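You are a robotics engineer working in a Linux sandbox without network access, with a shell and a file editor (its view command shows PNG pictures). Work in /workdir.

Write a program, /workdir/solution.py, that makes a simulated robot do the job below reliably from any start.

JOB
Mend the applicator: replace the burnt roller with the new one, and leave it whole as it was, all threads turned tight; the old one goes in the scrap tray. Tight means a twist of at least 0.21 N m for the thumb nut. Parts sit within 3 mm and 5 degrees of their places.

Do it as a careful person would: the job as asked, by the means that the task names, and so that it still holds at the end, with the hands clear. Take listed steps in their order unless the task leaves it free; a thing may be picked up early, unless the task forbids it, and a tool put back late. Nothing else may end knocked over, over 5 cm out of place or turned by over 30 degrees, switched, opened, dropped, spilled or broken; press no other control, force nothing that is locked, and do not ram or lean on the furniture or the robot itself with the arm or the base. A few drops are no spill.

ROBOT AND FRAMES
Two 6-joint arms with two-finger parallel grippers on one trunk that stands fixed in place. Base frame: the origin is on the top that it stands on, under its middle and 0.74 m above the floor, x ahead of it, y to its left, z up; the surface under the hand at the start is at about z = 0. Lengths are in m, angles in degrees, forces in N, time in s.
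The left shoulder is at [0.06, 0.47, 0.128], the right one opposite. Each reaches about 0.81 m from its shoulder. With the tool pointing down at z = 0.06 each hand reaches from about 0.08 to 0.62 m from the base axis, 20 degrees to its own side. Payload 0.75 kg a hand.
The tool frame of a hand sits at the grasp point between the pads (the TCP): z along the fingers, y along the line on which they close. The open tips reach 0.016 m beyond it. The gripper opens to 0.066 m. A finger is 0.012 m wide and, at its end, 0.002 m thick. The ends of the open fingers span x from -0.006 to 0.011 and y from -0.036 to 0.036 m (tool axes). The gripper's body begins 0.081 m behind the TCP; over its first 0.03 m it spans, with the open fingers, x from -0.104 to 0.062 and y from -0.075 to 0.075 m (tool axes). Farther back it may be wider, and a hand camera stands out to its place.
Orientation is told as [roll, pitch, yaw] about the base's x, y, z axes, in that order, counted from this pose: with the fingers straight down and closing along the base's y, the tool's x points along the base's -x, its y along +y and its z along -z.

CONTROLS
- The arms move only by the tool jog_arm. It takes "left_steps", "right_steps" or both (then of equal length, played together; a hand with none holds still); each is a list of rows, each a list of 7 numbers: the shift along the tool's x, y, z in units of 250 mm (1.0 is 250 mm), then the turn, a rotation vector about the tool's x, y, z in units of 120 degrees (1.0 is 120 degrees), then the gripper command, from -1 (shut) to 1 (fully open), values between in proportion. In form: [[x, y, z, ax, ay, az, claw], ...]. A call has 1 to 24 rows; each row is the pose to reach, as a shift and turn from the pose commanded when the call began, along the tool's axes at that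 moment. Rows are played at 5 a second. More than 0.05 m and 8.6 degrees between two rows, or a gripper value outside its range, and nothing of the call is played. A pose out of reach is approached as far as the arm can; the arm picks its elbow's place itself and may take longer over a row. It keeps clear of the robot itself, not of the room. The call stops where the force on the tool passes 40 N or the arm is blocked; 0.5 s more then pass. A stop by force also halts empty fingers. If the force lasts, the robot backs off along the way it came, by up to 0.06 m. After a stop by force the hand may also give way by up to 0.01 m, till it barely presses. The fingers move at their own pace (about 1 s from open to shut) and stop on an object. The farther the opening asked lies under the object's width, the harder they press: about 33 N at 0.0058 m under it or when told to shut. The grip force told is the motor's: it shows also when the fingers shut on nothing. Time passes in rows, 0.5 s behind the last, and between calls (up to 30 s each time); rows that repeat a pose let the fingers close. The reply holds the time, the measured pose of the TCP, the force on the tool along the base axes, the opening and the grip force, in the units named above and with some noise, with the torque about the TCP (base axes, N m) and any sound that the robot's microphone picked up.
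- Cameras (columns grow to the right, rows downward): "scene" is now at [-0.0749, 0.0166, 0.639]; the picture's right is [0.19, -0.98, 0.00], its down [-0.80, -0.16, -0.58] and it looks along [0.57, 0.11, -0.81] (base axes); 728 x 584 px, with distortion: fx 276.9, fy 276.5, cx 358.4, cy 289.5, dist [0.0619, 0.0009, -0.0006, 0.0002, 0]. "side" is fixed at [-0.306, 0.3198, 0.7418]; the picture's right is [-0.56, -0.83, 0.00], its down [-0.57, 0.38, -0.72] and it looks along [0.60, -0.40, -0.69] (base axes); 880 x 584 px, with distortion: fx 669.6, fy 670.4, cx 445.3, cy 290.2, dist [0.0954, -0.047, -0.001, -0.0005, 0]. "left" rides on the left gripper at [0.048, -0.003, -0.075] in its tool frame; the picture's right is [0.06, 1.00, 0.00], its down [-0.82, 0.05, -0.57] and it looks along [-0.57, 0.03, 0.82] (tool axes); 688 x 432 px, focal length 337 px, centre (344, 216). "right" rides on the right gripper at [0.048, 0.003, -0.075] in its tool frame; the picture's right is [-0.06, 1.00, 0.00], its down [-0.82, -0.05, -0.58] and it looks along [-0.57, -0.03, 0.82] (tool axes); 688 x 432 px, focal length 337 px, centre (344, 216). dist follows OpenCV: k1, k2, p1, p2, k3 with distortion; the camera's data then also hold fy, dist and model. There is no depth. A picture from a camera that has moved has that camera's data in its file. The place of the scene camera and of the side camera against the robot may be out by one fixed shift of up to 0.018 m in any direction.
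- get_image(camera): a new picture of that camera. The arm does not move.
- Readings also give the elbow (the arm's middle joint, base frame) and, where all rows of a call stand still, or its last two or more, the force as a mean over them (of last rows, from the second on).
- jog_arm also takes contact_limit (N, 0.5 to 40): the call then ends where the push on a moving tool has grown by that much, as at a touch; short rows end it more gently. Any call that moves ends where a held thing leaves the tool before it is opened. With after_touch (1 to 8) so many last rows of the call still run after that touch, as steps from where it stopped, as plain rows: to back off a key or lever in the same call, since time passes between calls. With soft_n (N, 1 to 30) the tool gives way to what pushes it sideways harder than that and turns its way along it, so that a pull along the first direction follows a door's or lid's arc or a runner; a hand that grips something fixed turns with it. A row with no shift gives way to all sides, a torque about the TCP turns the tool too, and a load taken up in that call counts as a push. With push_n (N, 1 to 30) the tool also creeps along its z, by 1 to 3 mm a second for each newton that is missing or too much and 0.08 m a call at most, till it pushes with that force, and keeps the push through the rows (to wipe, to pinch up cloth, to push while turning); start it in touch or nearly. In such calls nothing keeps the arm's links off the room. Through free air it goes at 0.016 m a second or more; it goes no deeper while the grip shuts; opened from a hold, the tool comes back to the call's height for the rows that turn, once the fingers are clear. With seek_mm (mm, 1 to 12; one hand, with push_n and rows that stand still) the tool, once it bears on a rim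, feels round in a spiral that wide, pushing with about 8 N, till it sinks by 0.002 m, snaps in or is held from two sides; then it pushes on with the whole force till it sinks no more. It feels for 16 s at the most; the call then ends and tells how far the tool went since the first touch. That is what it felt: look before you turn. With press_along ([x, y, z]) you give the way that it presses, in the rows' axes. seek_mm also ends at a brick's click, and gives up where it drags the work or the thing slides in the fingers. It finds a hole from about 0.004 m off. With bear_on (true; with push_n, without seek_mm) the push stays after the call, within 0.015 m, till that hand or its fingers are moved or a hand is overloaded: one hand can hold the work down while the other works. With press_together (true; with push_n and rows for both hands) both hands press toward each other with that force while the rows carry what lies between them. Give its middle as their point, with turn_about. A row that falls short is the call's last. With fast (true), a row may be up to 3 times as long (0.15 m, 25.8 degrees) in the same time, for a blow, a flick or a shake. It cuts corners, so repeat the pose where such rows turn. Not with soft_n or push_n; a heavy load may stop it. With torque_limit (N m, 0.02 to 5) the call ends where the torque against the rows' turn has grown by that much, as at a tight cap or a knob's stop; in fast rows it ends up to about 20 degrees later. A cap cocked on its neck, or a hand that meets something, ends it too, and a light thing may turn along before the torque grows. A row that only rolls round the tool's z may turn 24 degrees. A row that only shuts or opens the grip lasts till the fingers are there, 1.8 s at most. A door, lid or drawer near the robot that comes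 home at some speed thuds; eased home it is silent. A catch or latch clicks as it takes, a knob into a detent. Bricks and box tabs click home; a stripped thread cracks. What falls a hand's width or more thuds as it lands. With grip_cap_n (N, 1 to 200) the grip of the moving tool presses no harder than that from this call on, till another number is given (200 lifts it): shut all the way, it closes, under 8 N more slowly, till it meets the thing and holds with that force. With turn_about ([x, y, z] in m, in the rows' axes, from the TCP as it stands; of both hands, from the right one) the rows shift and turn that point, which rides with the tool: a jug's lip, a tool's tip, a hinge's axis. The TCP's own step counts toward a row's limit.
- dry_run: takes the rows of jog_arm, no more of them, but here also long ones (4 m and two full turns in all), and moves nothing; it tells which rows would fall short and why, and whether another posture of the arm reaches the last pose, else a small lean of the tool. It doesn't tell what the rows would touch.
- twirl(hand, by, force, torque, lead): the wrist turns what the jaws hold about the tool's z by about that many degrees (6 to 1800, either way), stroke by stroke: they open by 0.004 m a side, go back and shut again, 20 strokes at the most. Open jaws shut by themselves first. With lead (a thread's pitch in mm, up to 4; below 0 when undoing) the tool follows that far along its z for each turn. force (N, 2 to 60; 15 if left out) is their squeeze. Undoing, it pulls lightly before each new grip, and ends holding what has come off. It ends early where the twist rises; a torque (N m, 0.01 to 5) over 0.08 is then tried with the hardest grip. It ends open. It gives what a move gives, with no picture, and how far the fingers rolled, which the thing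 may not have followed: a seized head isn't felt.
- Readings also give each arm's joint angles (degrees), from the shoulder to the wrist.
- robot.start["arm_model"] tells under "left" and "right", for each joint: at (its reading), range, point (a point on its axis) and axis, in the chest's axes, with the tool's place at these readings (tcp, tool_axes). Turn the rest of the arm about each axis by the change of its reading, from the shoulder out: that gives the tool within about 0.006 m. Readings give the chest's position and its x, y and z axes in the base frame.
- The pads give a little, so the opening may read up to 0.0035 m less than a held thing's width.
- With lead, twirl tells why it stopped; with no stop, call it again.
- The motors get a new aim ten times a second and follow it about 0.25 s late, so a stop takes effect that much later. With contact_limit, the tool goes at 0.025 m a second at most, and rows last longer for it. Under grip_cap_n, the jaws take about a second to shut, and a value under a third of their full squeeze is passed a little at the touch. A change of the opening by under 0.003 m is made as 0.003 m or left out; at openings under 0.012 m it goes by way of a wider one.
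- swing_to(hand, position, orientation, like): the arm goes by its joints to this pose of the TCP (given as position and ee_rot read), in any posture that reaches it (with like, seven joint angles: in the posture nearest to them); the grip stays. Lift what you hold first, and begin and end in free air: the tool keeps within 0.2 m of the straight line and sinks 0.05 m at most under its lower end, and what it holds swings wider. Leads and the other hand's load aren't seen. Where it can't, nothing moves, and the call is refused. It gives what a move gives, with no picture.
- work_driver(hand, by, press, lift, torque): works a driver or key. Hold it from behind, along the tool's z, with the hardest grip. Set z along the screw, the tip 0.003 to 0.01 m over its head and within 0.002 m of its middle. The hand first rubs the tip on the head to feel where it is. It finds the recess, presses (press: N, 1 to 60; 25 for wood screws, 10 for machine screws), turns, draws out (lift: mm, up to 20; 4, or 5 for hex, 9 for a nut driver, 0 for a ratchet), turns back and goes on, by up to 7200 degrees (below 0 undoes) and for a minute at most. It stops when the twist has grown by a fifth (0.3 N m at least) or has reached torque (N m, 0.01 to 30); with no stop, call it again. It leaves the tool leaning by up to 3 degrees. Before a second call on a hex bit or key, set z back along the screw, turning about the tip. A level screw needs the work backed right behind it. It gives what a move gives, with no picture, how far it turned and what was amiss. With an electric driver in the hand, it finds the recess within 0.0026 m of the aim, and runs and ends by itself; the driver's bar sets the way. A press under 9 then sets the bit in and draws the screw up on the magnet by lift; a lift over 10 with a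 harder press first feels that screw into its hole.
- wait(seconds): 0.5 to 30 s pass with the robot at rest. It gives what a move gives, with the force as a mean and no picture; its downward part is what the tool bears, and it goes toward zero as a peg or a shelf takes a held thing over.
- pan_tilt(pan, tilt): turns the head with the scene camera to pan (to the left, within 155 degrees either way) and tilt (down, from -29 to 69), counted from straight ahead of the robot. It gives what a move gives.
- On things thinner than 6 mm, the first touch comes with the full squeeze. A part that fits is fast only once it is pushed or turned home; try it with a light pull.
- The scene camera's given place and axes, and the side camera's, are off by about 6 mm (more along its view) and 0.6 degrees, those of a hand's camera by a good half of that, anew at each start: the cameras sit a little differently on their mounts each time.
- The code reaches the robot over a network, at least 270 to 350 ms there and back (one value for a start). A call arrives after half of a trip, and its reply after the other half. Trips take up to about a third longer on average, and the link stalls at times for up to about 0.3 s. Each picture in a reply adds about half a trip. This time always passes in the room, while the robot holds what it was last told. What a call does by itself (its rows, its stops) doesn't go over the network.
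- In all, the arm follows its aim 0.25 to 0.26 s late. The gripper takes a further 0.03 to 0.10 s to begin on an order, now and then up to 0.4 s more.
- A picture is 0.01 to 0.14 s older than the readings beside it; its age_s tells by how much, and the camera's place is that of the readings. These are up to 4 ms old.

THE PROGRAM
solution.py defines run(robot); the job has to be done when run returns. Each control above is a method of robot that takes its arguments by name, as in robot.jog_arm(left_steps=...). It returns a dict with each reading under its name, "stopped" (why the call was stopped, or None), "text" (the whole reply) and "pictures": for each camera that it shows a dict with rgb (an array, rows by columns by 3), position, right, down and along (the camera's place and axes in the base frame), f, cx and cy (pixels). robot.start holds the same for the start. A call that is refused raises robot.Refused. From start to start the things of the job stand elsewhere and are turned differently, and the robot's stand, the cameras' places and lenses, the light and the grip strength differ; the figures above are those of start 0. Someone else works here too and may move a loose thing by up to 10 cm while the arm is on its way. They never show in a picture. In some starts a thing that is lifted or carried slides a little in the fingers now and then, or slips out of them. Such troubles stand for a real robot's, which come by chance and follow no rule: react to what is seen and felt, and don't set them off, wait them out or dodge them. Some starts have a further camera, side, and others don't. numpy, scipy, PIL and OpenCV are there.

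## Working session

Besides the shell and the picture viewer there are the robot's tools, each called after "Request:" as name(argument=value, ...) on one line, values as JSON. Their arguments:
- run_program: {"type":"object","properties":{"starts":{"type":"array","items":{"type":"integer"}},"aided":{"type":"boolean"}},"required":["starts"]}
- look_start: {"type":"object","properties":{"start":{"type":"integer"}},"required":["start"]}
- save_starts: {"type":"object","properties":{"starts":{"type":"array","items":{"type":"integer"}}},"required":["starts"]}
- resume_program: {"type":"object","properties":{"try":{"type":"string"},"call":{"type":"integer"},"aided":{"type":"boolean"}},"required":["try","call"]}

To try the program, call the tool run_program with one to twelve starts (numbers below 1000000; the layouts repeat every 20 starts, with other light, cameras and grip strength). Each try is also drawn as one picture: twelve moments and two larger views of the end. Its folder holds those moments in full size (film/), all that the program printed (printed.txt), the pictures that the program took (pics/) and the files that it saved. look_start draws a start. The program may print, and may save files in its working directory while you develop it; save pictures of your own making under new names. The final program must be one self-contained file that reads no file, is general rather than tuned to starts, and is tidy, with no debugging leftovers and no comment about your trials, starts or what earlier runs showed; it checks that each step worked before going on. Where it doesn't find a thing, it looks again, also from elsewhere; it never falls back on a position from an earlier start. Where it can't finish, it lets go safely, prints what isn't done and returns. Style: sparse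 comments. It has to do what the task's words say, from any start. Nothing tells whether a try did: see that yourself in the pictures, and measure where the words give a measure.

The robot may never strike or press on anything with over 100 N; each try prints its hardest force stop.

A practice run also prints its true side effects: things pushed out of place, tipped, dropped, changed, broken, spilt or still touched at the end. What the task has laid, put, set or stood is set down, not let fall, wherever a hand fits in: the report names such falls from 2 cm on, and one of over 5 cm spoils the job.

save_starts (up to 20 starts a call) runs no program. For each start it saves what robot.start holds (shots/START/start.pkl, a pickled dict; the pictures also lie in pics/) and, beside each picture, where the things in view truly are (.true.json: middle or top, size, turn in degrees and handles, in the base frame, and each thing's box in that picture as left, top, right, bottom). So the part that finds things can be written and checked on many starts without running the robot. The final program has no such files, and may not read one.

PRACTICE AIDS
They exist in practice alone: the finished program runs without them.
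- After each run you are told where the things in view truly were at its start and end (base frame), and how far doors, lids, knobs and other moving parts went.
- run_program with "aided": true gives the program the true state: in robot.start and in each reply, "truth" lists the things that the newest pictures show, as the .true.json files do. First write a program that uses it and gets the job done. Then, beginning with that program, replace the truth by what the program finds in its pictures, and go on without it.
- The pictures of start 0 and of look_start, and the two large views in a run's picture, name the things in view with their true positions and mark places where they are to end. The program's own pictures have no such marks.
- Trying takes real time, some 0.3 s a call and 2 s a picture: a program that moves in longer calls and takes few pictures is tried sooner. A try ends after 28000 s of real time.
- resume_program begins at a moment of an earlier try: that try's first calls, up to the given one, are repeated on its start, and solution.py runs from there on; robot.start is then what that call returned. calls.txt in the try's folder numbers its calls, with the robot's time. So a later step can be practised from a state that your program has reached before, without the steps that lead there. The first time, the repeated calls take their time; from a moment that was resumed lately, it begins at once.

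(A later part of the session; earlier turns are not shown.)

```bash
cd /workdir && grep "^==\|^!!\|find\|news\|spot\|plan.*(\|heard\|hold\|lower\|on_pins\|DROP" runs/032_start1018/detail.txt | sed -n '/DROP #283/,/#530/p' | grep -v "look_for\|fetch\|recover\|let_go" | cut -c1-250 | head -90
```

```text
DROP #283 thumb nut at [254.7 -82.6 154.2 | yaw -88.6 lean 0.5]
!! #284 Trouble in follow: the thumb nut slipped from the fingers
== #286 t=558 search thumb nut
  #288 news [[179.0, -261.0, 20.0], [178.0, -113.0, 20.0]]
  #291 find thumb nut q 0.61 n 87 x [ 0.5  0.3 -0.6  0.1 -0.   0. ] [187.2 -111.1 19.4 | yaw -180.0 lean 179.9] [ 187. -111.    9.] true [0.183, -0.112] z [0.0, 0.02] yaw 180.0 tilt 180
  #294 find thumb nut q 0.75 n 68 x [ -0.5  -0.8  -3.7 -13.2   6.4  -0.1] [189.5 -105.4 -0.6 | yaw -117.6 lean 27.2] [ 187. -109.    8.] true [0.183, -0.112] z [0.0, 0.02] yaw 180.0 tilt 180
== #294 t=575 park thumb nut
  plan thumb nut ('right', 'tilt 26', '[189.6 -108.7 20.0 | yaw -131.3 lean 6.3]', '[193.2 -238.2 19.6 | yaw -15.0 lean 26.0]')
== #294 t=575 take right thumb nut
  #297 spot thumb nut q 0.63 n 72 x [ 0.1  1.  -0.7 -0.3  0.2  1. ] [189.5 -104.5 -1.4 | yaw -116.6 lean 26.9] [-1.38 -0.09 -0.17] true [0.183, -0.112] z [0.0, 0.02] yaw 180.0 tilt 180
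  #299 spot thumb nut q 0.71 n 82 x [ 0.  -0.1 -1.  -0.3  0.2 -0.8] [189.5 -104.6 -2.4 | yaw -117.4 lean 26.5] [-1.13 -0.08 -0.19] true [0.183, -0.112] z [0.0, 0.02] yaw 180.0 tilt 180
  #306 hold thumb nut q 0.56 n 124 x [ 2.1 -0.  -0.2  0.9 15.2  0.3]  in tool [ 4.5 -0.3 20.5] [ 0.189  0.015 -0.982] true [0.182, -0.112] z [0.059, 0.084] yaw -177.0 tilt 174 is [185.0 -109.0 57.2 | yaw 47.6 lean 11.8]
== #306 t=598 set_down right
  #308 hold thumb nut q 0.59 n 126 x [-0.2 -0.   0.7  0.   0.1  0.1]  in tool [ 4.3 -0.3 21.3] [ 0.187  0.016 -0.982] true [0.192, -0.241] z [0.064, 0.092] yaw -62.0 tilt 170 is [198.8 -240.0 63.5 | yaw 164.6 lean 0.2]
  #315 lower ends -0.2 above
  #318 spot thumb nut q 0.72 n 83 x [ 0.8 -0.1 -4.2  0.2  0.5  0. ] [200.7 -240.1 -4.2 | yaw 165.0 lean 0.6] [-1.77 -0.05 -0.16] true [0.195, -0.242] z [0.0, 0.02] yaw -62.0 tilt 180
== #318 t=619 mount thumb nut
  plan thumb nut ('right', 'tilt 0', '[200.9 -240.1 15.8 | yaw -135.0 lean 0.6]', '[283.2 -82.6 126.8 | yaw -163.6 lean 0.2]')
== #321 t=626 take right thumb nut
  #324 spot thumb nut q 0.56 n 75 x [-1.1 -1.6  0.8  0.1 -0.2 -0.2] [199.6 -241.6 -3.4 | yaw 164.8 lean 0.4] [-1.63 -0.04 -0.15] true [0.195, -0.242] z [0.0, 0.02] yaw -62.0 tilt 180
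  #326 spot thumb nut q 0.49 n 89 x [ 0.2  0.3 -0.2  0.1 -0.2 -0.2] [199.8 -241.4 -3.7 | yaw 164.6 lean 0.4] [-1.62 -0.05 -0.16] true [0.195, -0.242] z [0.0, 0.02] yaw -62.0 tilt 180
  #333 hold thumb nut q 0.66 n 116 x [  1.8  -0.    0.2   0.4 -20.3   0.1]  in tool [-3.2 -0.1 18. ] [ 0.347  0.01  -0.938] true [0.195, -0.242] z [0.06, 0.08] yaw -61.0 tilt 180 is [201.6 -239.0 57.9 | yaw 44.5 lean 20.3]
  #335 hold thumb nut q 0.58 n 112 x [-1.4 -0.   1.7  0.  -0.   0. ]  in tool [-4.6 -0.1 19.8] [ 0.348  0.01  -0.938] true [0.29, -0.113] z [0.127, 0.159] yaw -88.0 tilt 159 is [292.4 -109.7 128.6 | yaw 16.5 lean 0.2]
  #342 lower ends 1.6 above
  #345 on_pins thumb nut: none
!! #345 Trouble in mount: the thumb nut is not on its seat
== #346 t=669 search thumb nut
  #348 news [[569.0, -198.0, 20.0], [522.0, 244.0, 20.0], [468.0, 133.0, 20.0], [434.0, 10.0, 20.0], [411.0, -81.0, 20.0], [447.0, 354.0, 20.0], [183.0, -260.0, 20.0]]
  #351 find thumb nut: none
  #354 on_pins thumb nut: none
  #354 find thumb nut q 0.60 n 72 x [-0.6 -2.1  1.2 -8.5  1.7 -1.1] [279.4 -24.5 92.2 | yaw 98.6 lean 50.5] [279. -17.  99.] true 
  #357 find thumb nut: none
  #361 find thumb nut: none
  #365 find thumb nut: none
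  #369 find thumb nut: none
  #369 find thumb nut q 0.78 n 49 x [-1.7 -3.  -0.3  0.  -0.   0.2] [448.7 351.4 14.7 | yaw 60.2 lean 90.0] [454. 360.  15.] true 
  #372 find thumb nut q 0.66 n 89 x [ 0.4 -0.2 -0.8  0.  -0.1  0. ] [462.1 369.4 19.2 | yaw -180.0 lean 179.9] [462. 369.   9.] true 
  #375 find thumb nut q 0.71 n 130 x [ 0.3 -0.4 -0.5  0.1 -0.1  0. ] [460.6 369.3 19.5 | yaw -180.0 lean 179.9] [461. 369.   9.] true 
== #375 t=768 park thumb nut
  plan thumb nut ('left', 'tilt 140', '[452.1 374.2 14.6 | yaw -30.1 lean 40.0]', '[139.1 155.1 24.8 | yaw 100.0 lean 50.0]')
== #375 t=768 take left thumb nut
  #379 spot thumb nut q 0.73 n 130 x [-1.8  1.5 -0.5  0.2 -0.1  0. ] [458.8 370.7 19.0 | yaw -180.0 lean 179.6] [-1.19 -0.07 -0.2 ] true 
  #381 spot thumb nut q 0.69 n 161 x [-0.1 -0.2  0.2  0.4 -0.3 -0. ] [458.6 370.5 19.2 | yaw -180.0 lean 179.2] [-1.16 -0.07 -0.2 ] true 
  #388 hold thumb nut q 0.64 n 211 x [ 0.8 -0.1 -0.9  0.1  0.4  0.4]  in tool [12.3 -0.   1.1] [-0.63  -0.003  0.776] true [0.469, 0.361] z [0.06, 0.08] yaw 0.0 tilt 180 is [458.9 370.8 80.2 | yaw -30.4 lean 1.4]
== #388 t=799 set_down left
  #391 hold thumb nut q 0.57 n 207 x [-0.3  0.2  1.  -0.2  0.  -1.4]  in tool [12.  -0.1  2.1] [-0.63   0.015  0.777] true [0.14, 0.148] z [0.054, 0.099] yaw -171.0 tilt 90 is [139.0 160.2 78.9 | yaw 164.1 lean 89.4]
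!! #392 Trouble in set_down: the left hand does not reach [0.14 0.15 0.03]
== #393 t=815 put_away left
  #394 hold thumb nut q 0.56 n 209 x [-0.   0.   0.  -0.   0.  -0.2]  in tool [12.  -0.1  2.1] [-0.629  0.017  0.777] true [0.136, 0.147] z [0.059, 0.104] yaw -171.0 tilt 89 is [136.1 159.7 84.6 | yaw -13.5 lean 89.9]
== #394 t=815 set_down left
  #419 lower ends 0.7 above
== #421 t=860 search thumb nut
  #423 news [[115.0, 137.0, 20.0]]
  #426 find thumb nut q 0.74 n 84 x [-0.2 -0.3 -1.   0.  -0.1  0.3] [134.4 157.9 14.0 | yaw 0.3 lean 89.9] [144. 158.  14.] true [0.147, 0.159] z [-0.004, 0.037] yaw -91.0 tilt 90
  #429 find thumb nut q 0.65 n 120 x [ 0.  -0.7 -1.1  0.  -0.2  0.8] [133.8 157.4 13.9 | yaw 0.8 lean 89.8] [144. 158.  14.] true [0.147, 0.159] z [-0.004, 0.037] yaw -91.0 tilt 90
== #429 t=878 park thumb nut
  plan thumb nut ('left', 'tilt 40', '[151.4 157.6 22.4 | yaw 0.8 lean 49.8]', '[135.8 187.3 17.6 | yaw -60.0 lean 40.0]')
== #429 t=878 take left thumb nut
  #433 spot thumb nut q 0.80 n 77 x [-1.   2.1  0.7 -0.   0.1 -1.4] [132.8 159.7 14.6 | yaw -0.6 lean 89.9] [-1.99  0.01 -0.05] true [0.147, 0.159] z [-0.004, 0.037] yaw -91.0 tilt 90
  #435 spot thumb nut q 0.82 n 95 x [ 0.9 -0.   0.5  0.   0.1 -1.1] [133.7 159.9 15.1 | yaw -1.8 lean 89.9] [-2.05  0.03 -0.04] true [0.147, 0.159] z [-0.004, 0.037] yaw -91.0 tilt 90
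  #442 hold thumb nut q 0.82 n 89 x [-0.6  0.2  1.6 -0.1  2.5 -0.1]  in tool [-5.   0.2 20.7] [ 0.607 -0.003 -0.795] true [0.147, 0.159] z [0.053, 0.094] yaw -93.0 tilt 90 is [133.2 159.3 72.1 | yaw 176.4 lean 87.5]
== #442 t=905 set_down left
  #444 hold thumb nut q 0.88 n 85 x [-0.9 -0.1  0.4  0.  -0.1  0.1]  in tool [-6.   0.1 21.1] [ 0.608 -0.002 -0.794] true [0.146, 0.181] z [0.062, 0.083] yaw -135.0 tilt 1 is [140.2 181.8 65.0 | yaw 120.4 lean 0.2]
  #453 lower ends 0.0 above
== #455 t=929 search thumb nut
  #458 news [[126.0, 134.0, 20.0]]
  #461 find thumb nut q 0.77 n 58 x [ 0.3 -0.3  0.3 -0.1 -0.1 -0. ] [145.1 173.3 0.3 | yaw -0.0 lean 0.1] [145. 173.  10.] true [0.148, 0.175] z [0.0, 0.02] yaw -135.0 tilt 0
  #464 find thumb nut q 0.70 n 78 x [ 0.4 -0.6 -1.1 -0.  -0.   0. ] [144.6 173.5 -1.1 | yaw 0.0 lean 0.1] [145. 174.   9.] true [0.148, 0.175] z [0.0, 0.02] yaw -135.0 tilt 0
== #464 t=952 mount thumb nut
== #466 t=958 park thumb nut
  plan thumb nut ('left', 'tilt 0', '[144.6 173.6 18.9 | yaw 150.0 lean 0.1]', '[140.0 90.0 20.0 | yaw 135.0 lean 0.0]')
== #466 t=958 take left thumb nut
  #469 spot thumb nut q 0.65 n 77 x [ 0.2  0.5  0.3 -0.1 -0.2  0. ] [144.9 174.0 -0.7 | yaw 0.0 lean 0.3] [-1.48 -0.07 -0.2 ] true [0.148, 0.175] z [0.0, 0.02] yaw -135.0 tilt 0
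  #471 spot thumb nut q 0.63 n 94 x [-0.8  0.3  0.6  0.1 -0.1  0.1] [144.2 174.3 -0.2 | yaw 0.1 lean 0.4] [-1.56 -0.07 -0.19] true [0.148, 0.175] z [0.0, 0.02] yaw -135.0 tilt 0
  #478 hold thumb nut q 0.69 n 116 x [ 0.5  0.1 -0.6  0.1  0.4 -0. ]  in tool [ 1.2  0.1 19.5] [-0.004  0.001 -1.   ] true [0.148, 0.174] z [0.059, 0.079] yaw -136.0 tilt 0 is [143.8 174.3 59.3 | yaw -29.8 lean 0.3]
== #478 t=978 set_down left
  #480 hold thumb nut q 0.67 n 112 x [-0.   0.   0.1 -0.   0.2  0. ]  in tool [ 1.2  0.1 19.6] [-0.008  0.001 -1.   ] true [0.142, 0.09] z [0.064, 0.084] yaw -150.0 tilt 0 is [139.9 90.2 64.4 | yaw -44.7 lean 0.4]
  #487 lower ends -0.1 above
  #490 spot thumb nut q 0.57 n 98 x [ 0.5 -0.1  0.7  0.  -0.2  0. ] [140.5 89.9 0.7 | yaw -45.0 lean 0.2] [-1.71 -0.06 -0.19] true [0.143, 0.09] z [0.0, 0.02] yaw -151.0 tilt 0
== #491 t=998 mount thumb nut
  plan thumb nut ('right', 'tilt 0', '[140.5 89.9 20.7 | yaw -135.0 lean 0.2]', '[282.4 -83.2 127.1 | yaw -28.8 lean 0.3]')
== #493 t=1002 take right thumb nut
  #496 spot thumb nut q 0.69 n 91 x [ 1.4  1.1  0.6 -0.2  0.1 -0.1] [141.9 91.0 1.3 | yaw -45.1 lean 0.2] [-1.34 -0.06 -0.18] true [0.143, 0.09] z [0.0, 0.02] yaw -151.0 tilt 0
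  #498 spot thumb nut q 0.69 n 91 x [-0.1 -0.2 -0.2 -0.2  0.1 -0.1] [141.7 90.7 1.1 | yaw -45.2 lean 0.4] [-1.39 -0.06 -0.18] true [0.143, 0.09] z [0.0, 0.02] yaw -151.0 tilt 0
!! #504 Trouble in follow: the thumb nut slipped from the fingers
== #506 t=1028 search thumb nut
  #509 news []
  #512 find thumb nut q 0.80 n 55 x [ 0.1 -0.2  1.6 -9.4 -3.1 -0. ] [142.4 86.5 0.5 | yaw 0.3 lean 10.0] [142.  88.  10.] true [0.143, 0.09] z [0.0, 0.02] yaw -151.0 tilt 0
  #515 find thumb nut q 0.68 n 81 x [ 0.2 -0.4 -0.9 -0.1 -0.   0. ] [141.1 88.1 -0.9 | yaw 0.0 lean 0.1] [141.  88.   9.] true [0.143, 0.09] z [0.0, 0.02] yaw -151.0 tilt 0
== #515 t=1048 mount thumb nut
```

```bash
cd /workdir && grep "^==\|^!!\|find\|news\|spot\|plan.*(\|heard\|lower\|DROP" runs/032_start1021/detail.txt | sed -n '/DROP #213/,/#245/p' | cut -c1-230 | head -24;  grep "^==\|^!!\|find\|news\|spot\|plan.*(\|heard\|lower\|hold\|DROP" runs/032_start1014/detail.txt | sed -n '/take left burnt/,/mount new/p' | cut -c1-250 | head -40
```

```text
DROP #213 bridge at [77.1 -268.1 80.3 | yaw -120.0 lean 0.4]
!! #214 Trouble in follow: the bridge slipped from the fingers
== #214 t=414 recover 
== #216 t=418 search bridge
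  #218 news []
== #218 t=421 look_for bridge
  #221 find bridge q 0.80 n 141 x [-0.5  0.7 -2.5  0.1  0.2  0. ] [77.5 -263.8 -2.5 | yaw -30.0 lean 0.2] [  77. -264.    3.] true [0.081, -0.261] z [0.0, 0.012] yaw -120.0 tilt 0
== #221 t=426 look_for bridge
  #224 find bridge q 0.83 n 194 x [-0.2  0.5 -0.7  3.9  3.7 -0.2] [76.2 -262.0 -2.8 | yaw -29.9 lean 5.9] [  77. -262.    3.] true [0.081, -0.261] z [0.0, 0.012] yaw -120.0 tilt 0
== #224 t=434 mount bridge
== #224 t=434 fetch bridge
== #226 t=443 park bridge
!! #226 Trouble in park: no hand can move the bridge
== #226 t=443 recover 
== #226 t=443 search bridge
  #227 news []
== #227 t=443 look_for bridge
  #230 find bridge q 0.80 n 141 x [-0.   0.3 -2.4  0.1  0.1  0.1] [77.5 -263.5 -2.4 | yaw -29.9 lean 0.2] [  78. -264.    4.] true [0.081, -0.261] z [0.0, 0.012] yaw -120.0 tilt 0
== #230 t=450 look_for bridge
  #233 find bridge q 0.71 n 197 x [ 0.1  0.6 -1.8  0.4  0.4  0.2] [76.5 -262.7 -1.8 | yaw -29.8 lean 0.6] [  77. -263.    4.] true [0.081, -0.261] z [0.0, 0.012] yaw -120.0 tilt 0
== #233 t=457 mount bridge
== #233 t=457 fetch bridge
  plan bridge ('right', 'tilt 0', '[73.8 -267.8 16.2 | yaw -119.8 lean 0.6]', '[274.9 -83.4 104.9 | yaw -90.2 lean 0.2]')
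== #235 t=464 take right bridge
== #152 t=330 take left burnt roller
  #167 hold burnt roller q 0.76 n 279 x [ 0.2  0.2 -0.  -0.  -0.9  0.1]  in tool [ 7.4  0.2 37.7] [-0.161 -0.001 -0.987] true [0.28, -0.039] z [0.108, 0.16] yaw -90.0 tilt 0 is [283.5 -40.5 108.0 | yaw -74.7 lean 0.3]
   #168 jog_arm {} -> stopped in row 12 (left hand): the held thing left the tool; the commanded pose is now the measured one | ['heard: thud']
!! #168 Trouble in follow: the burnt roller slipped from the fingers
== #168 t=367 recover 
== #170 t=371 search burnt roller
  #173 news [[273.0, -70.0, 20.0], [150.0, 134.0, 20.0]]
== #173 t=375 look_for burnt roller
  #176 find burnt roller q 0.83 n 68 x [-0.2  0.7 -0.4 -0.  -0.1 -1.4] [137.3 144.9 17.6 | yaw -1.4 lean 89.9] [163. 144.  18.] true [0.16, 0.148] z [-0.004, 0.04] yaw -92.0 tilt 90
== #176 t=380 look_for burnt roller
  #179 find burnt roller q 0.67 n 100 x [-0.4  0.2  0.6 -0.  -0.1 -0.9] [136.6 145.0 18.5 | yaw -0.9 lean 89.9] [163. 145.  19.] true [0.16, 0.148] z [-0.004, 0.04] yaw -92.0 tilt 90
== #179 t=387 scrap 
== #179 t=387 fetch burnt roller
  plan burnt roller ('left', 'tilt 90', '[165.6 144.6 26.6 | yaw 179.1 lean 0.1]', '[289.8 254.4 30.0 | yaw -165.0 lean 0.0]')
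== #181 t=392 take left burnt roller
  #184 spot burnt roller q 0.63 n 138 x [-0.1  0.2 -0.8 -0.  -0.4 -0.1] [136.5 145.2 17.6 | yaw -1.1 lean 89.5] [-0.75  0.24  0.12] true [0.16, 0.148] z [-0.004, 0.04] yaw -92.0 tilt 90
  #186 spot burnt roller q 0.71 n 174 x [-0.5  0.1  0.7  0.   0.9  0.1] [136.0 145.3 18.8 | yaw 178.9 lean 90.4] [-0.79  0.25  0.16] true [0.16, 0.148] z [-0.004, 0.04] yaw -92.0 tilt 90
  #193 hold burnt roller q 0.71 n 358 x [-0.5  0.1  0.9  0.  -0.5 -0.1]  in tool [-23.3   0.2   7.1] [1.    0.001 0.011] true [0.16, 0.148] z [0.05, 0.095] yaw -92.0 tilt 90 is [188.5 145.1 73.1 | yaw -78.7 lean 89.8]
  #195 hold burnt roller q 0.64 n 363 x [ 0.  -0.  -0.1 -0.   0.   0.1]  in tool [-23.3   0.1   7. ] [1.    0.003 0.011] true [0.269, 0.271] z [0.147, 0.191] yaw -134.0 tilt 90 is [289.3 250.8 170.1 | yaw -11.1 lean 89.8]
  #195 spot scrap tray q 0.86 n 70 x [ 2.5  0.4 -2.6 -0.   0.1 -1.1] [289.3 254.0 -2.6 | yaw 93.9 lean 0.1] [-0.79  0.62 -0.01] true [0.287, 0.258] z [0.0, 0.03] yaw -87.0 tilt 0
== #195 t=417 set_down left
  #197 hold burnt roller q 0.65 n 362 x [-0.1  0.   0.1  0.  -0.  -0.1]  in tool [-23.3   0.1   7.1] [1.    0.002 0.011] true [0.287, 0.256] z [0.062, 0.106] yaw -77.0 tilt 90 is [314.3 260.7 85.1 | yaw -164.5 lean 90.0]
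  #204 lower ends 0.2 above
== #204 t=433 let_go left
  #207 spot burnt roller q 0.57 n 234 x [ 0.1 -0.9  0.5  0.1 -0.2  0.2] [314.7 259.5 22.6 | yaw -165.9 lean 90.2] [-0.97  0.28  0.19] true [0.287, 0.254] z [-0.001, 0.043] yaw -77.0 tilt 90
== #207 t=437 mount new roller
```

```bash
cd /workdir && wc -l src/*.py && cat dev/build.sh && cat src/a_geom.py src/b_shapes.py src/c_models.py
```

```text
  100 src/a_geom.py
  116 src/b_shapes.py
   49 src/c_models.py
  261 src/d_vision.py
  284 src/e_arm.py
  241 src/f_world.py
  372 src/g_hands.py
  288 src/h_job.py
 1711 total
#!/bin/bash
# usage: build.sh [extra files...]  -> solution.py
cd /workdir; cat src/[a-y]_*.py "$@" > solution.py; python3 -m py_compile solution.py && wc -l solution.py; rm -rf __pycache__
"""Replace the burnt roller of the glue applicator.

The head camera finds things roughly. The hand cameras fit outline models to the applicator and its parts,
which also calibrates each arm. Shapes are given in mm, poses in m, angles in degrees.
"""
from contextlib import suppress
from itertools import islice, product

import cv2
import numpy as np
from numpy.linalg import inv, norm
from scipy.spatial.transform import Rotation

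MM = 1e-3
UP = np.array([0., 0., 1.])
FINGERS_DOWN = np.diag([-1., 1., -1.])


class Trouble(Exception):
    """A step that did not work."""


# ---------------------------------------------------------------- poses

def pose(R=None, p=(0, 0, 0)):
    T = np.eye(4)
    if R is not None:
        T[:3, :3] = R
    T[:3, 3] = p
    return T


def turn(vector):
    return Rotation.from_rotvec(vector, degrees=True).as_matrix()


def turn_of(R):
    return Rotation.from_matrix(R[:3, :3]).as_rotvec(degrees=True)


def apply(T, points):
    return np.asarray(points) @ T[:3, :3].T + T[:3, 3]


def unit(v):
    return v / np.maximum(norm(v, axis=-1, keepdims=True), 1e-12)


def standing(x, y, z=0., yaw=0.):
    return pose(turn(UP * yaw), (x, y, z))


def facing(x, y, z, yaw):
    """A tool with the fingers down and its camera looking toward yaw."""
    return standing(x, y, z, yaw) @ pose(FINGERS_DOWN)


def raised(T, height):
    return pose(None, UP * height) @ T


def yaw_of(T):
    return np.degrees(np.arctan2(T[1, 0], T[0, 0]))


def levelled(T, z=0.):
    return standing(*T[:2, 3], z, yaw_of(T))


def lean_of(T):
    return np.degrees(np.arccos(np.clip(T[2, 2], -1, 1)))


def tilt_of(tool):
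    return lean_of(tool @ pose(FINGERS_DOWN))


def wrap(angle, period=360):
    return (angle + period / 2) % period - period / 2


def gap(A, B):
    """Shift (mm) and turn that lead from pose A to pose B, in the outer frame."""
    return np.r_[(B[:3, 3] - A[:3, 3]) / MM, turn_of(B[:3, :3] @ A[:3, :3].T)]


def between(A, B, share):
    d = gap(A, B) * share
    return pose(turn(d[3:]) @ A[:3, :3], A[:3, 3] + d[:3] * MM)


def nudge(x, pivot):
    R = turn(x[3:])
    return pose(R, x[:3] * MM + pivot - R @ pivot)


def squared_up(columns):
    u, _, vt = np.linalg.svd(np.column_stack(columns))
    return u @ vt


# ---------------------------------------------------------------- shapes

def segment(p, q, step):
    n = int(max(2, norm(q - p) / step))
    return p + (np.arange(n) + 0.5)[:, None] / n * (q - p), np.tile(unit(q - p), (n, 1))


class Lines:
    def __init__(self, *corners):
        self.corners = np.array(corners, float) * MM

    def edges(self, eye, step):
        return [segment(p, q, step) for p, q in zip(self.corners, self.corners[1:])]

    def hides(self, points, eye):
        return np.zeros(len(points), bool)

    def distance(self, points):
        return np.ones(len(points))


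class Ring(Lines):
    """A circle drawn on a level face that looks up (facing 1) or down (facing -1)."""

    def __init__(self, x, y, z, r, facing=1):
        self.middle, self.r, self.facing = np.array([x, y, z]) * MM, r * MM, facing

    def edges(self, eye, step):
        if (eye[2] - self.middle[2]) * self.facing < 0:
            return []
        a = np.linspace(0, 2 * np.pi, int(max(10, 2 * np.pi * self.r / step)), endpoint=False)
        out = np.column_stack([np.cos(a), np.sin(a), 0 * a])
        return [(self.middle + self.r * out, np.cross(UP, out))]


class Box:
    def __init__(self, x, y, z, drawn=True):
        self.lo, self.hi = np.array([x, y, z], float).T * MM
        self.drawn = drawn

    def edges(self, eye, step):
        ends, facing = np.array([self.lo, self.hi]), np.array([eye < self.lo, eye > self.hi])
        found = []
        for a, b in ((0, 1), (1, 2), (2, 0)) if self.drawn else ():
            for i, j in ((0, 0), (0, 1), (1, 0), (1, 1)):
                if facing[i, a] or facing[j, b]:
                    line = ends.copy()
                    line[:, a], line[:, b] = ends[i, a], ends[j, b]
                    found.append(segment(*line, step))
        return found

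    def hides(self, points, eye):
        d = eye - points + 1e-12
        a, b = (self.lo + 2e-4 - points) / d, (self.hi - 2e-4 - points) / d
        near, far = np.minimum(a, b).max(1), np.maximum(a, b).min(1)
        return (near < far) & (far > 0) & (near < 1)

    def distance(self, points):
        d = np.maximum(self.lo - points, points - self.hi)
        return norm(np.maximum(d, 0), axis=1) + np.minimum(d.max(1), 0)


class Cylinder:
    def __init__(self, x, y, z, r, drawn=True):
        self.xy, self.z, self.r = np.array([x, y]) * MM, np.array(z) * MM, r * MM
        self.rims = [Ring(x, y, level, r, facing=0) for level in z]
        self.drawn = drawn

    def edges(self, eye, step):
        if not self.drawn:
            return []
        found = [edge for rim in self.rims for edge in rim.edges(eye, step)]
        d = eye[:2] - self.xy
        if norm(d) > 1.05 * self.r:
            for a in np.arctan2(d[1], d[0]) + np.array([-1, 1]) * np.arccos(self.r / norm(d)):
                xy = self.xy + self.r * np.array([np.cos(a), np.sin(a)])
                found.append(segment(np.r_[xy, self.z[0]], np.r_[xy, self.z[1]], step))
        return found

    def hides(self, points, eye):
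        d = eye - points + 1e-12
        a, b = (self.z[0] + 1e-4 - points[:, 2]) / d[:, 2], (self.z[1] - 1e-4 - points[:, 2]) / d[:, 2]
        near, far = np.maximum(np.minimum(a, b), 0), np.minimum(np.maximum(a, b), 1)
        o, d = points[:, :2] - self.xy, d[:, :2]
        t = np.clip(-(o * d).sum(1) / (d * d).sum(1), near, far)
        return (near < far) & (norm(o + t[:, None] * d, axis=1) < self.r - 1e-4)

    def distance(self, points):
        d = np.column_stack([norm(points[:, :2] - self.xy, axis=1) - self.r,
                             np.maximum(self.z[0] - points[:, 2], points[:, 2] - self.z[1])])
        return norm(np.maximum(d, 0), axis=1) + np.minimum(d.max(1), 0)


class Placed:
    """A shape set somewhere in another frame."""

    def __init__(self, shape, T):
        self.shape, self.T, self.back = shape, T, inv(T)

    def edges(self, eye, step):
        return [(apply(self.T, p), d @ self.T[:3, :3].T) for p, d in self.shape.edges(apply(self.back, eye), step)]

    def hides(self, points, eye):
        return self.shape.hides(apply(self.back, points), apply(self.back, eye))

    def distance(self, points):
        return self.shape.distance(apply(self.back, points))


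def placed(shapes, T):
    return [Placed(shape, T) for shape in shapes]


def distance(shapes, points):
    return np.min([shape.distance(points) for shape in shapes], axis=0)

# The applicator's frame: on the table under the roller's shaft, y toward the glue pot.
MACHINE = [
    Box((-60, 60), (-110.4, 149.4), (0, 7), drawn=False),
    Lines((-60, -110.4, 7), (60, -110.4, 7), (60, 149.4, 7), (-60, 149.4, 7), (-60, -110.4, 7)),
    Box((-35.6, 35.6), (-87.8, 121.3), (7, 29.6)),
    Box((-13.3, 13.3), (-84, -34.5), (30, 87)),
    Box((-10.8, 10.8), (22.3, 49.4), (30, 38)),
    Cylinder(0, 84.2, (30, 74), 32.9),
    Cylinder(0, 84.2, (74, 76.5), 35.8, drawn=False), Ring(0, 84.2, 76.8, 36.1),
    Cylinder(0, 84.2, (77, 91.7), 5.7, drawn=False), Ring(0, 84.2, 91.7, 5.9),
    *[Ring(x, y, 10, r) for x in (-48, 48) for y in (-98.5, 138) for r in (2.7, 6)],
    Cylinder(0, 0, (34, 95), 5), Ring(0, 0, 98, 3.65), Ring(0, 0, 34, 12),
    Cylinder(0, -46, (87, 110), 3.7), Ring(0, -46, 113, 3),
    Cylinder(0, -74, (87, 94), 3), Ring(0, -74, 97, 2),
]
ROLLER = [Cylinder(0, 0, (0.8, 51.2), 18), Ring(0, 0, 52, 17.2), Ring(0, 0, 52, 6.2), Ring(0, 0, 51.25, 5.4),
          Ring(0, 0, 0, 6.2, -1)]
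BRIDGE = [Box((-12.8, 12.8), (-49, 49), (0, 12)),
          *[Ring(0, y, z, r, facing) for y, r in ((35, 5.5), (-11, 4.6), (-39, 3.6)) for z, facing in ((12, 1), (0, -1))]]
NUT = [Cylinder(0, 0, (6, 20), 15), Cylinder(0, 0, (0, 6), 8.6), Ring(0, 0, 20, 4.25), Ring(0, 0, 0, 4.25, -1)]
TRAY = [Lines(*[(x * 64.5, y * 54.5, 30) for x, y in ((-1, -1), (1, -1), (1, 1), (-1, 1), (-1, -1))]),
        Lines(*[(x * 64.5, y * 54.5, 0) for x, y in ((-1, -1), (1, -1), (1, 1), (-1, 1), (-1, -1))]),
        *[Box((x - 1.5, x + 1.5), (-54.5, 54.5), (0, 30), drawn=False) for x in (-63, 63)],
        *[Box((-64.5, 64.5), (y - 1.5, y + 1.5), (0, 30), drawn=False) for y in (-53, 53)],
        Box((-64.5, 64.5), (-54.5, 54.5), (0, 4), drawn=False)]
LEAFLET = [Lines((-210, 0, 0), (210, 0, 0), (210, 152, 265), (-210, 152, 265), (-210, 0, 0)),
           Placed(Box((-210, 210), (1, 90), (0, 305), drawn=False), pose(turn((-29.8, 0, 0))))]
STAND = [Cylinder(0, 0, (0, 45), 48), Cylinder(0, 0, (45, 100), 38),
         Placed(Cylinder(0, 0, (0, 450), 24), pose(turn((0, -18, 0)), (0, 0, 0.09))),
         Cylinder(60, 470, (0, 30), 115), Cylinder(60, -470, (0, 30), 115),
         Cylinder(60, 470, (0, 180), 65), Cylinder(60, -470, (0, 180), 65)]

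# Outline of a finger as its hand camera sees it: tool x, distance outward from the pad, tool z.
FINGER = np.array([(14.05, 14.9, -15), (8.2, 1.85, 14.8), (8.2, 0.1, 14.8), (-1.5, 0.05, 14.8), (-19.8, 5.1, -35)])


def hand_points(width):
    """Points on the hand's surface in the tool's frame, and the room that each needs."""
    fingers = [(x, side * (width / 2 / MM + out), z) for side in (-1, 1)
               for z, back, front, thick in ((16, -1.5, 8.5, 2), (8, -4, 10, 5), (0, -7, 11, 8.5), (-15, -12, 14, 15),
                                             (-35, -20, 18, 22), (-60, -22, 22, 30))
               for x in (back, front) for out in (0, thick)]
    rail = [(x, y, z) for x in (-30, 30) for y in range(-75, 76, 25) for z in (-81, -111)]
    camera = [(x, y, z) for x in (36, 62) for y in (-15, 15) for z in (-62, -100)]
    bracket = [(x, y, z) for x in (-55, -80, -104) for y in (-30, 30) for z in (-100, -145)]
    wrist = [(x, y, z) for x in (-35, 35) for y in (-35, 35) for z in (-150, -220)]
    points = np.array(fingers + rail + camera + bracket + wrist) * MM
    return points, np.interp(points[:, 2], [-0.06, 0], [0.008, 0.001])
```

```bash
cd /workdir && cat src/d_vision.py
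```

```text
# ---------------------------------------------------------------- outline fitting

def shares(uv):
    """Each point's share of an outline; edges that coincide in the picture count once."""
    weights = 1 / np.exp(-((uv[:, None] - uv) ** 2).sum(-1) / 8).sum(1)
    return weights / weights.sum()


class View:
    """One picture. Poses given to it lead from a thing's frame to the camera's."""

    def __init__(self, picture):
        self.rgb = np.asarray(picture['rgb'], np.float32)
        self.smooth = cv2.GaussianBlur(self.rgb, (0, 0), 0.8)
        self.size = np.array(self.rgb.shape[1::-1])
        self.f = np.array([picture['f'], picture.get('fy', picture['f'])])
        self.centre = np.array([picture['cx'], picture['cy']]) - 0.5
        self.dist = np.array(picture.get('dist', np.zeros(5)), float)
        self.told = pose(squared_up([picture[k] for k in ('right', 'down', 'along')]), picture['position'])
        self.camera, self.doubt = self.told, 3.  # doubt: about the camera's height, in mm
        self.blind = np.zeros(self.rgb.shape[:2], bool)
        self.ridges = self.table = self.same = None

    def project(self, points):
        q = points[..., :2] / np.maximum(points[..., 2:], 1e-3)
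        if self.dist.any():
            k1, k2, p1, p2, k3 = self.dist
            q = np.clip(q, -2, 2)
            x, y = q[..., 0], q[..., 1]
            r = x * x + y * y
            s = 1 + r * (k1 + r * (k2 + r * k3))
            q = np.stack([x * s + 2 * p1 * x * y + p2 * (r + 2 * x * x),
                          y * s + p1 * (r + 2 * y * y) + 2 * p2 * x * y], -1)
        return q * self.f + self.centre

    def pixels(self, world_points):
        return self.project(apply(inv(self.camera), world_points))

    def on_level(self, pixels, z):
        """World points at height z that these pixels show."""
        q = (np.reshape(pixels, (-1, 1, 2)) - self.centre) / self.f
        q = cv2.undistortPoints(q, np.eye(3), self.dist).reshape(-1, 2)
        d = np.column_stack([q, np.ones(len(q))]) @ self.camera[:3, :3].T
        return self.camera[:3, 3] + d * (z - self.camera[2, 3]) / np.minimum(d[:, 2:], -1e-3)

    def sample(self, uv, image=None):
        uv = uv.astype(np.float32)
        return cv2.remap(self.smooth if image is None else image, uv[..., 0], uv[..., 1], cv2.INTER_LINEAR,
                         borderMode=cv2.BORDER_REPLICATE)

    def sees(self, uv):
        ij = np.clip(uv.round().astype(int), 0, self.size - 1)
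        return (uv > 3).all(-1) & (uv < self.size - 4).all(-1) & ~self.blind[ij[..., 1], ij[..., 0]]

    def mask(self, points):
        """Leave out what these world points enclose."""
        seen = apply(inv(self.camera), points)
        uv = self.project(seen[seen[:, 2] > 0.03])
        if len(uv) > 2:
            self.blind |= cv2.fillConvexPoly(np.zeros(self.blind.shape, np.uint8), cv2.convexHull(uv.astype(np.int32)), 1) > 0

    def compare(self, earlier):
        """Note where nothing has changed since an earlier picture. Tells the pixels of what has."""
        now, then = (np.log(cv2.GaussianBlur(view.rgb, (0, 0), 1.2) + 12) for view in (self, earlier))
        change = np.abs(now - then).max(2)
        sure = cv2.dilate(np.uint8(self.blind | earlier.blind), np.ones((7, 7))) == 0
        self.same = np.float32(sure & (cv2.dilate(change, np.ones((5, 5))) < 0.07))
        _, _, stats, middles = cv2.connectedComponentsWithStats(np.uint8(sure & (change > 0.14)))
        return middles[1:][stats[1:, cv2.CC_STAT_AREA] > 15]

    def colours(self, points, image=None):
        """Colours of those points (in the camera's frame) that are in the picture."""
        uv = self.project(points)
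        uv = uv[(points[:, 2] > 0.02) & self.sees(uv)]
        return self.sample(uv[None], image)[0] if len(uv) else np.zeros((0, 3))

    def tints(self, points):
        """Brightness, redness and yellowness against the table, as logarithms."""
        if self.table is None:
            grid = np.mgrid[0.05:0.42:0.015, -0.35:0.36:0.015, 0:1].reshape(3, -1).T
            colours = self.colours(apply(inv(self.camera), grid))
            if len(colours) < 20:
                colours = self.smooth[::20, ::20].reshape(-1, 3)
            redness = np.log((colours[:, 0] + 3) / (colours[:, 1] + 3))
            colours = colours[redness < np.percentile(redness, 15) + 0.2]
            self.table = np.median(colours[colours.sum(1) >= np.percentile(colours.sum(1), 40)], axis=0)
        r, g, b = np.log((self.colours(points) + 3) / (self.table + 3)).T
        return np.column_stack([g, r - g, g - b])

    def outline(self, shapes, T, others=(), spacing=5.):
        """Visible edge points of the shapes, with their pixels and normals."""
        eye = inv(T)[:3, 3]
        step = spacing * np.clip(norm(eye) * 0.85, 0.07, 0.8) / self.f[0]
        points, along = (np.concatenate(x) for x in zip(*[e for s in shapes for e in s.edges(eye, step)]))
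        seen = apply(T, points)
        keep = (seen[:, 2] > 0.02) & self.sees(self.project(seen))
        for group, place in [(shapes, T), *others]:
            local, eye = apply(inv(place), seen), inv(place)[:3, 3]
            for shape in group:
                keep &= ~shape.hides(local, eye)
        points, uv = points[keep], self.project(seen[keep])
        tangent = unit(self.project(apply(T, points + 1e-4 * along[keep])) - uv)
        return points, uv, tangent[:, ::-1] * [1, -1]

    def crossings(self, uv, normal, reach):
        """Offsets and strengths of the picture's edges along each normal."""
        s = np.arange(-reach - 1.5, reach + 1.6, 0.5)
        line = uv[:, None] + s[:, None] * normal[:, None]
        beside = (normal[:, ::-1] * [1, -1])[:, None]
        colour = sum(self.sample(line + k * beside) for k in (-1.2, 0, 1.2)) / 3
        g = norm(colour[:, 2:] - colour[:, :-2], axis=2) / np.sqrt(colour[:, 1:-1].mean(2) + 15)
        a, b, c = g[:, :-2], g[:, 1:-1], g[:, 2:]
        peak = (b > a) & (b >= c)
        g = b * peak
        strength = g ** 2 / (g ** 2 + 1) * np.sqrt(g / (g.max(1, keepdims=True) + 1e-6))
        return s[2:-2] + 0.25 * peak * (a - c) / np.minimum(a - 2 * b + c, -1e-6), strength

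    def best_shifts(self, uv, normal, reach, count=3):
        """Shifts in the picture that lay an outline best on edges of the same direction."""
        if self.ridges is None:
            soft = cv2.GaussianBlur(self.rgb, (0, 0), 1.6)
            scale = 8 * np.sqrt(soft.mean(2, keepdims=True) + 15)
            gx, gy = cv2.Sobel(soft, -1, 1, 0) / scale, cv2.Sobel(soft, -1, 0, 1) / scale
            xx, xy, yy = (gx * gx).sum(2), (gx * gy).sum(2), (gy * gy).sum(2)
            angles = np.arange(12, dtype=np.float32) * np.pi / 12
            g = [np.sqrt(np.abs(xx * c * c + 2 * xy * c * s + yy * s * s)) for c, s in zip(np.cos(angles), np.sin(angles))]
            g = [np.maximum(g[k] - g[k - 6], 0) * ~self.blind for k in range(12)]
            self.ridges = [np.pad(x / (x + 0.5), 80) for x in g]
        reach = int(min(reach, 80))
        side, corners = 2 * reach + 1, uv.round().astype(int) + 80 - reach
        kinds = np.round(np.arctan2(normal[:, 1], normal[:, 0]) * 12 / np.pi).astype(int) % 12
        score = sum(self.ridges[k][v:v + side, u:u + side] * w for (u, v), k, w in zip(corners, kinds, shares(uv).tolist()))
        tops = np.argwhere(score >= cv2.dilate(score, np.ones((9, 9), np.uint8)))
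        tops = tops[np.argsort(-score[tuple(tops.T)])[:count]]
        return [(score[v, u], np.array([u, v]) - reach) for v, u in tops]


class Fit:
    """Pose of shapes in a view, drawn toward a guess.

    slack is how far the guess may be off: shifts (mm) and turns about the pivot, along the given axes.
    quality is the share of the outline that lies on edges.
    """

    def __init__(self, view, shapes, guess, slack, pivot=(0, 0, 0), others=(), axes=np.eye(3)):
        self.view, self.shapes, self.guess, self.others, self.axes = view, shapes, guess, others, axes
        self.slack, self.pivot = np.array(slack, float), np.array(pivot, float)
        self.T, self.quality, self.count = guess, 0., 0

    def at(self, x):
        return self.guess @ nudge(np.r_[self.axes @ x[:3], self.axes @ x[3:]], self.pivot)

    def flow(self, x, points):
        uv = self.view.project(apply(self.at(x), points))
        return np.stack([self.view.project(apply(self.at(x + 0.01 * e), points)) - uv for e in np.eye(6)], -1) / 0.01

    def refine(self, x=np.zeros(6), widths=(5, 3, 2, 1.5, 1, 1, 0.8)):
        for width in widths:
            points, uv, normal = self.view.outline(self.shapes, self.at(x), self.others)
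            if len(points) < 8:
                return self
            offset, strength = self.view.crossings(uv, normal, np.ceil(2.5 * width + 1))
            J = np.einsum('nij,ni->nj', self.flow(x, points), normal)
            dx = np.zeros(6)
            for _ in range(3):
                w = strength * np.exp(-0.5 * ((offset - (J @ dx)[:, None]) / width) ** 2)
                total = w.sum(1)
                trust = total / (total + 0.3) / (2 * width) ** 2
                aim = (w * offset).sum(1) / (total + 1e-9)
                dx = np.linalg.solve(J.T @ (J * trust[:, None]) + np.diag(self.slack ** -2),
                                     J.T @ (trust * aim) - x / self.slack ** 2)
            x = x + dx
        hits = (strength * (np.abs(offset - (J @ dx)[:, None]) < 1.2)).max(1)
        quality = hits @ shares(uv)
        if quality > self.quality:
            self.T, self.quality, self.count, self.x = self.at(x), quality, len(points), x
            self.points, self.hits = points, hits
        return self

    @property
    def pose(self):
        return self.view.camera @ self.T

    def tint(self, share=1.):
        """The tint within the outline, taken from its darkest share."""
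        middle = self.points.mean(0)
        tints = self.view.tints(apply(self.T, middle + 0.65 * (self.points - middle)))
        tints = tints[np.argsort(tints[:, 0])[:int(share * len(tints))]]
        return np.median(tints, axis=0) if len(tints) else np.full(3, np.inf)

    def search(self, reach, starts=(np.zeros(6),), tries=3):
        seeds = []
        for start in starts:
            points, uv, normal = self.view.outline(self.shapes, self.at(start), self.others, spacing=7.)
            if len(points) < 8:
                continue
            middle = points.mean(0)
            for score, shift in self.view.best_shifts(uv, normal, reach):
                goal, x = self.view.project(apply(self.at(start), middle)) + shift, start
                for _ in range(2):
                    J, give = self.flow(x, middle), self.slack ** 2 * [1, 1, 1, 1, 1, 0]
                    miss = goal - self.view.project(apply(self.at(x), middle))
                    x = x + give * (J.T @ np.linalg.solve((J * give) @ J.T + 0.01 * np.eye(2), miss))
                seeds.append((score, x))
        for _, x in sorted(seeds, key=lambda seed: -seed[0])[:tries]:
            self.refine(x, widths=(3, 2, 2, 1.5, 1, 1, 0.8))
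        return self


def sightings(view, shapes, lie, spots, yaws, spread):
    """Likely poses, best first, of a thing within spread of the spots; lie is its pose over a spot."""
    back, found = inv(view.camera), []
    for x, y, z in spots:
        seen = apply(back, [x, y, z])
        if seen[2] < 0.05 or not view.sees(view.project(seen)):
            continue
        for yaw in yaws:
            points, uv, normal = view.outline(shapes, back @ standing(x, y, z, yaw) @ lie, spacing=4.)
            if len(points) < 10:
                continue
            middle = apply(standing(x, y, z, yaw) @ lie, points.mean(0))
            for score, shift in view.best_shifts(uv, normal, spread * view.f[0] / seen[2] + 2, 2):
                step = view.on_level(view.pixels(middle) + shift, middle[2])[0] - middle
                if norm(step) < 2 * spread:
                    found.append((score * len(points) / (len(points) + 8), x + step[0], y + step[1], z, yaw))
    given = np.full((1, 4), np.inf)
    for _, *place in sorted(found, reverse=True):
        if norm((given - place) * [1, 1, 2, 0.6 * MM], axis=1).min() > 0.012:
            given = np.vstack([given, place])
            yield standing(*place) @ lie


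def variants(axis, values):
    return [np.eye(6)[axis] * value for value in values]


def finger_outline(side, width):
    return (FINGER + [0, width / 2 / MM, 0]) * [1, side, 1]


def finger_mask(view, mount, width):
    mask = np.zeros(view.blind.shape, np.uint8)
    for side in (-1, 1):
        top, a, b, c, low = view.project(apply(inv(mount), finger_outline(side, width) * MM))
        knee = a + (top - a) * 72 / (top - a)[1]
        corners = [a, b, c, c + 3 * (low - c), (side * 2000, 2000), (side * 2000, knee[1]), knee]
        cv2.fillPoly(mask, [np.round(corners).astype(np.int32)], 1)
    return cv2.dilate(mask, np.ones((7, 7), np.uint8)) > 0


def fit_mount(view, mount, width):
    """Where a hand camera truly sits, from the outline of the fingers."""
    shapes = []
    for side in (-1, 1):
        top, a, b, c, low = finger_outline(side, width)
        shapes += [Lines(top, a), Lines(b, c), Lines(b, c), Lines(c, low)]
    depths = [np.r_[mount[:3, 2] * d, 0, 0, 0] for d in np.arange(-12, 12.1, 1.5)]
    fit = Fit(view, shapes, inv(mount), (3, 3, 5, 0.3, 0.3, 0.3), mount[:3, 3]).search(30, depths)
    return inv(fit.T), fit.quality
```

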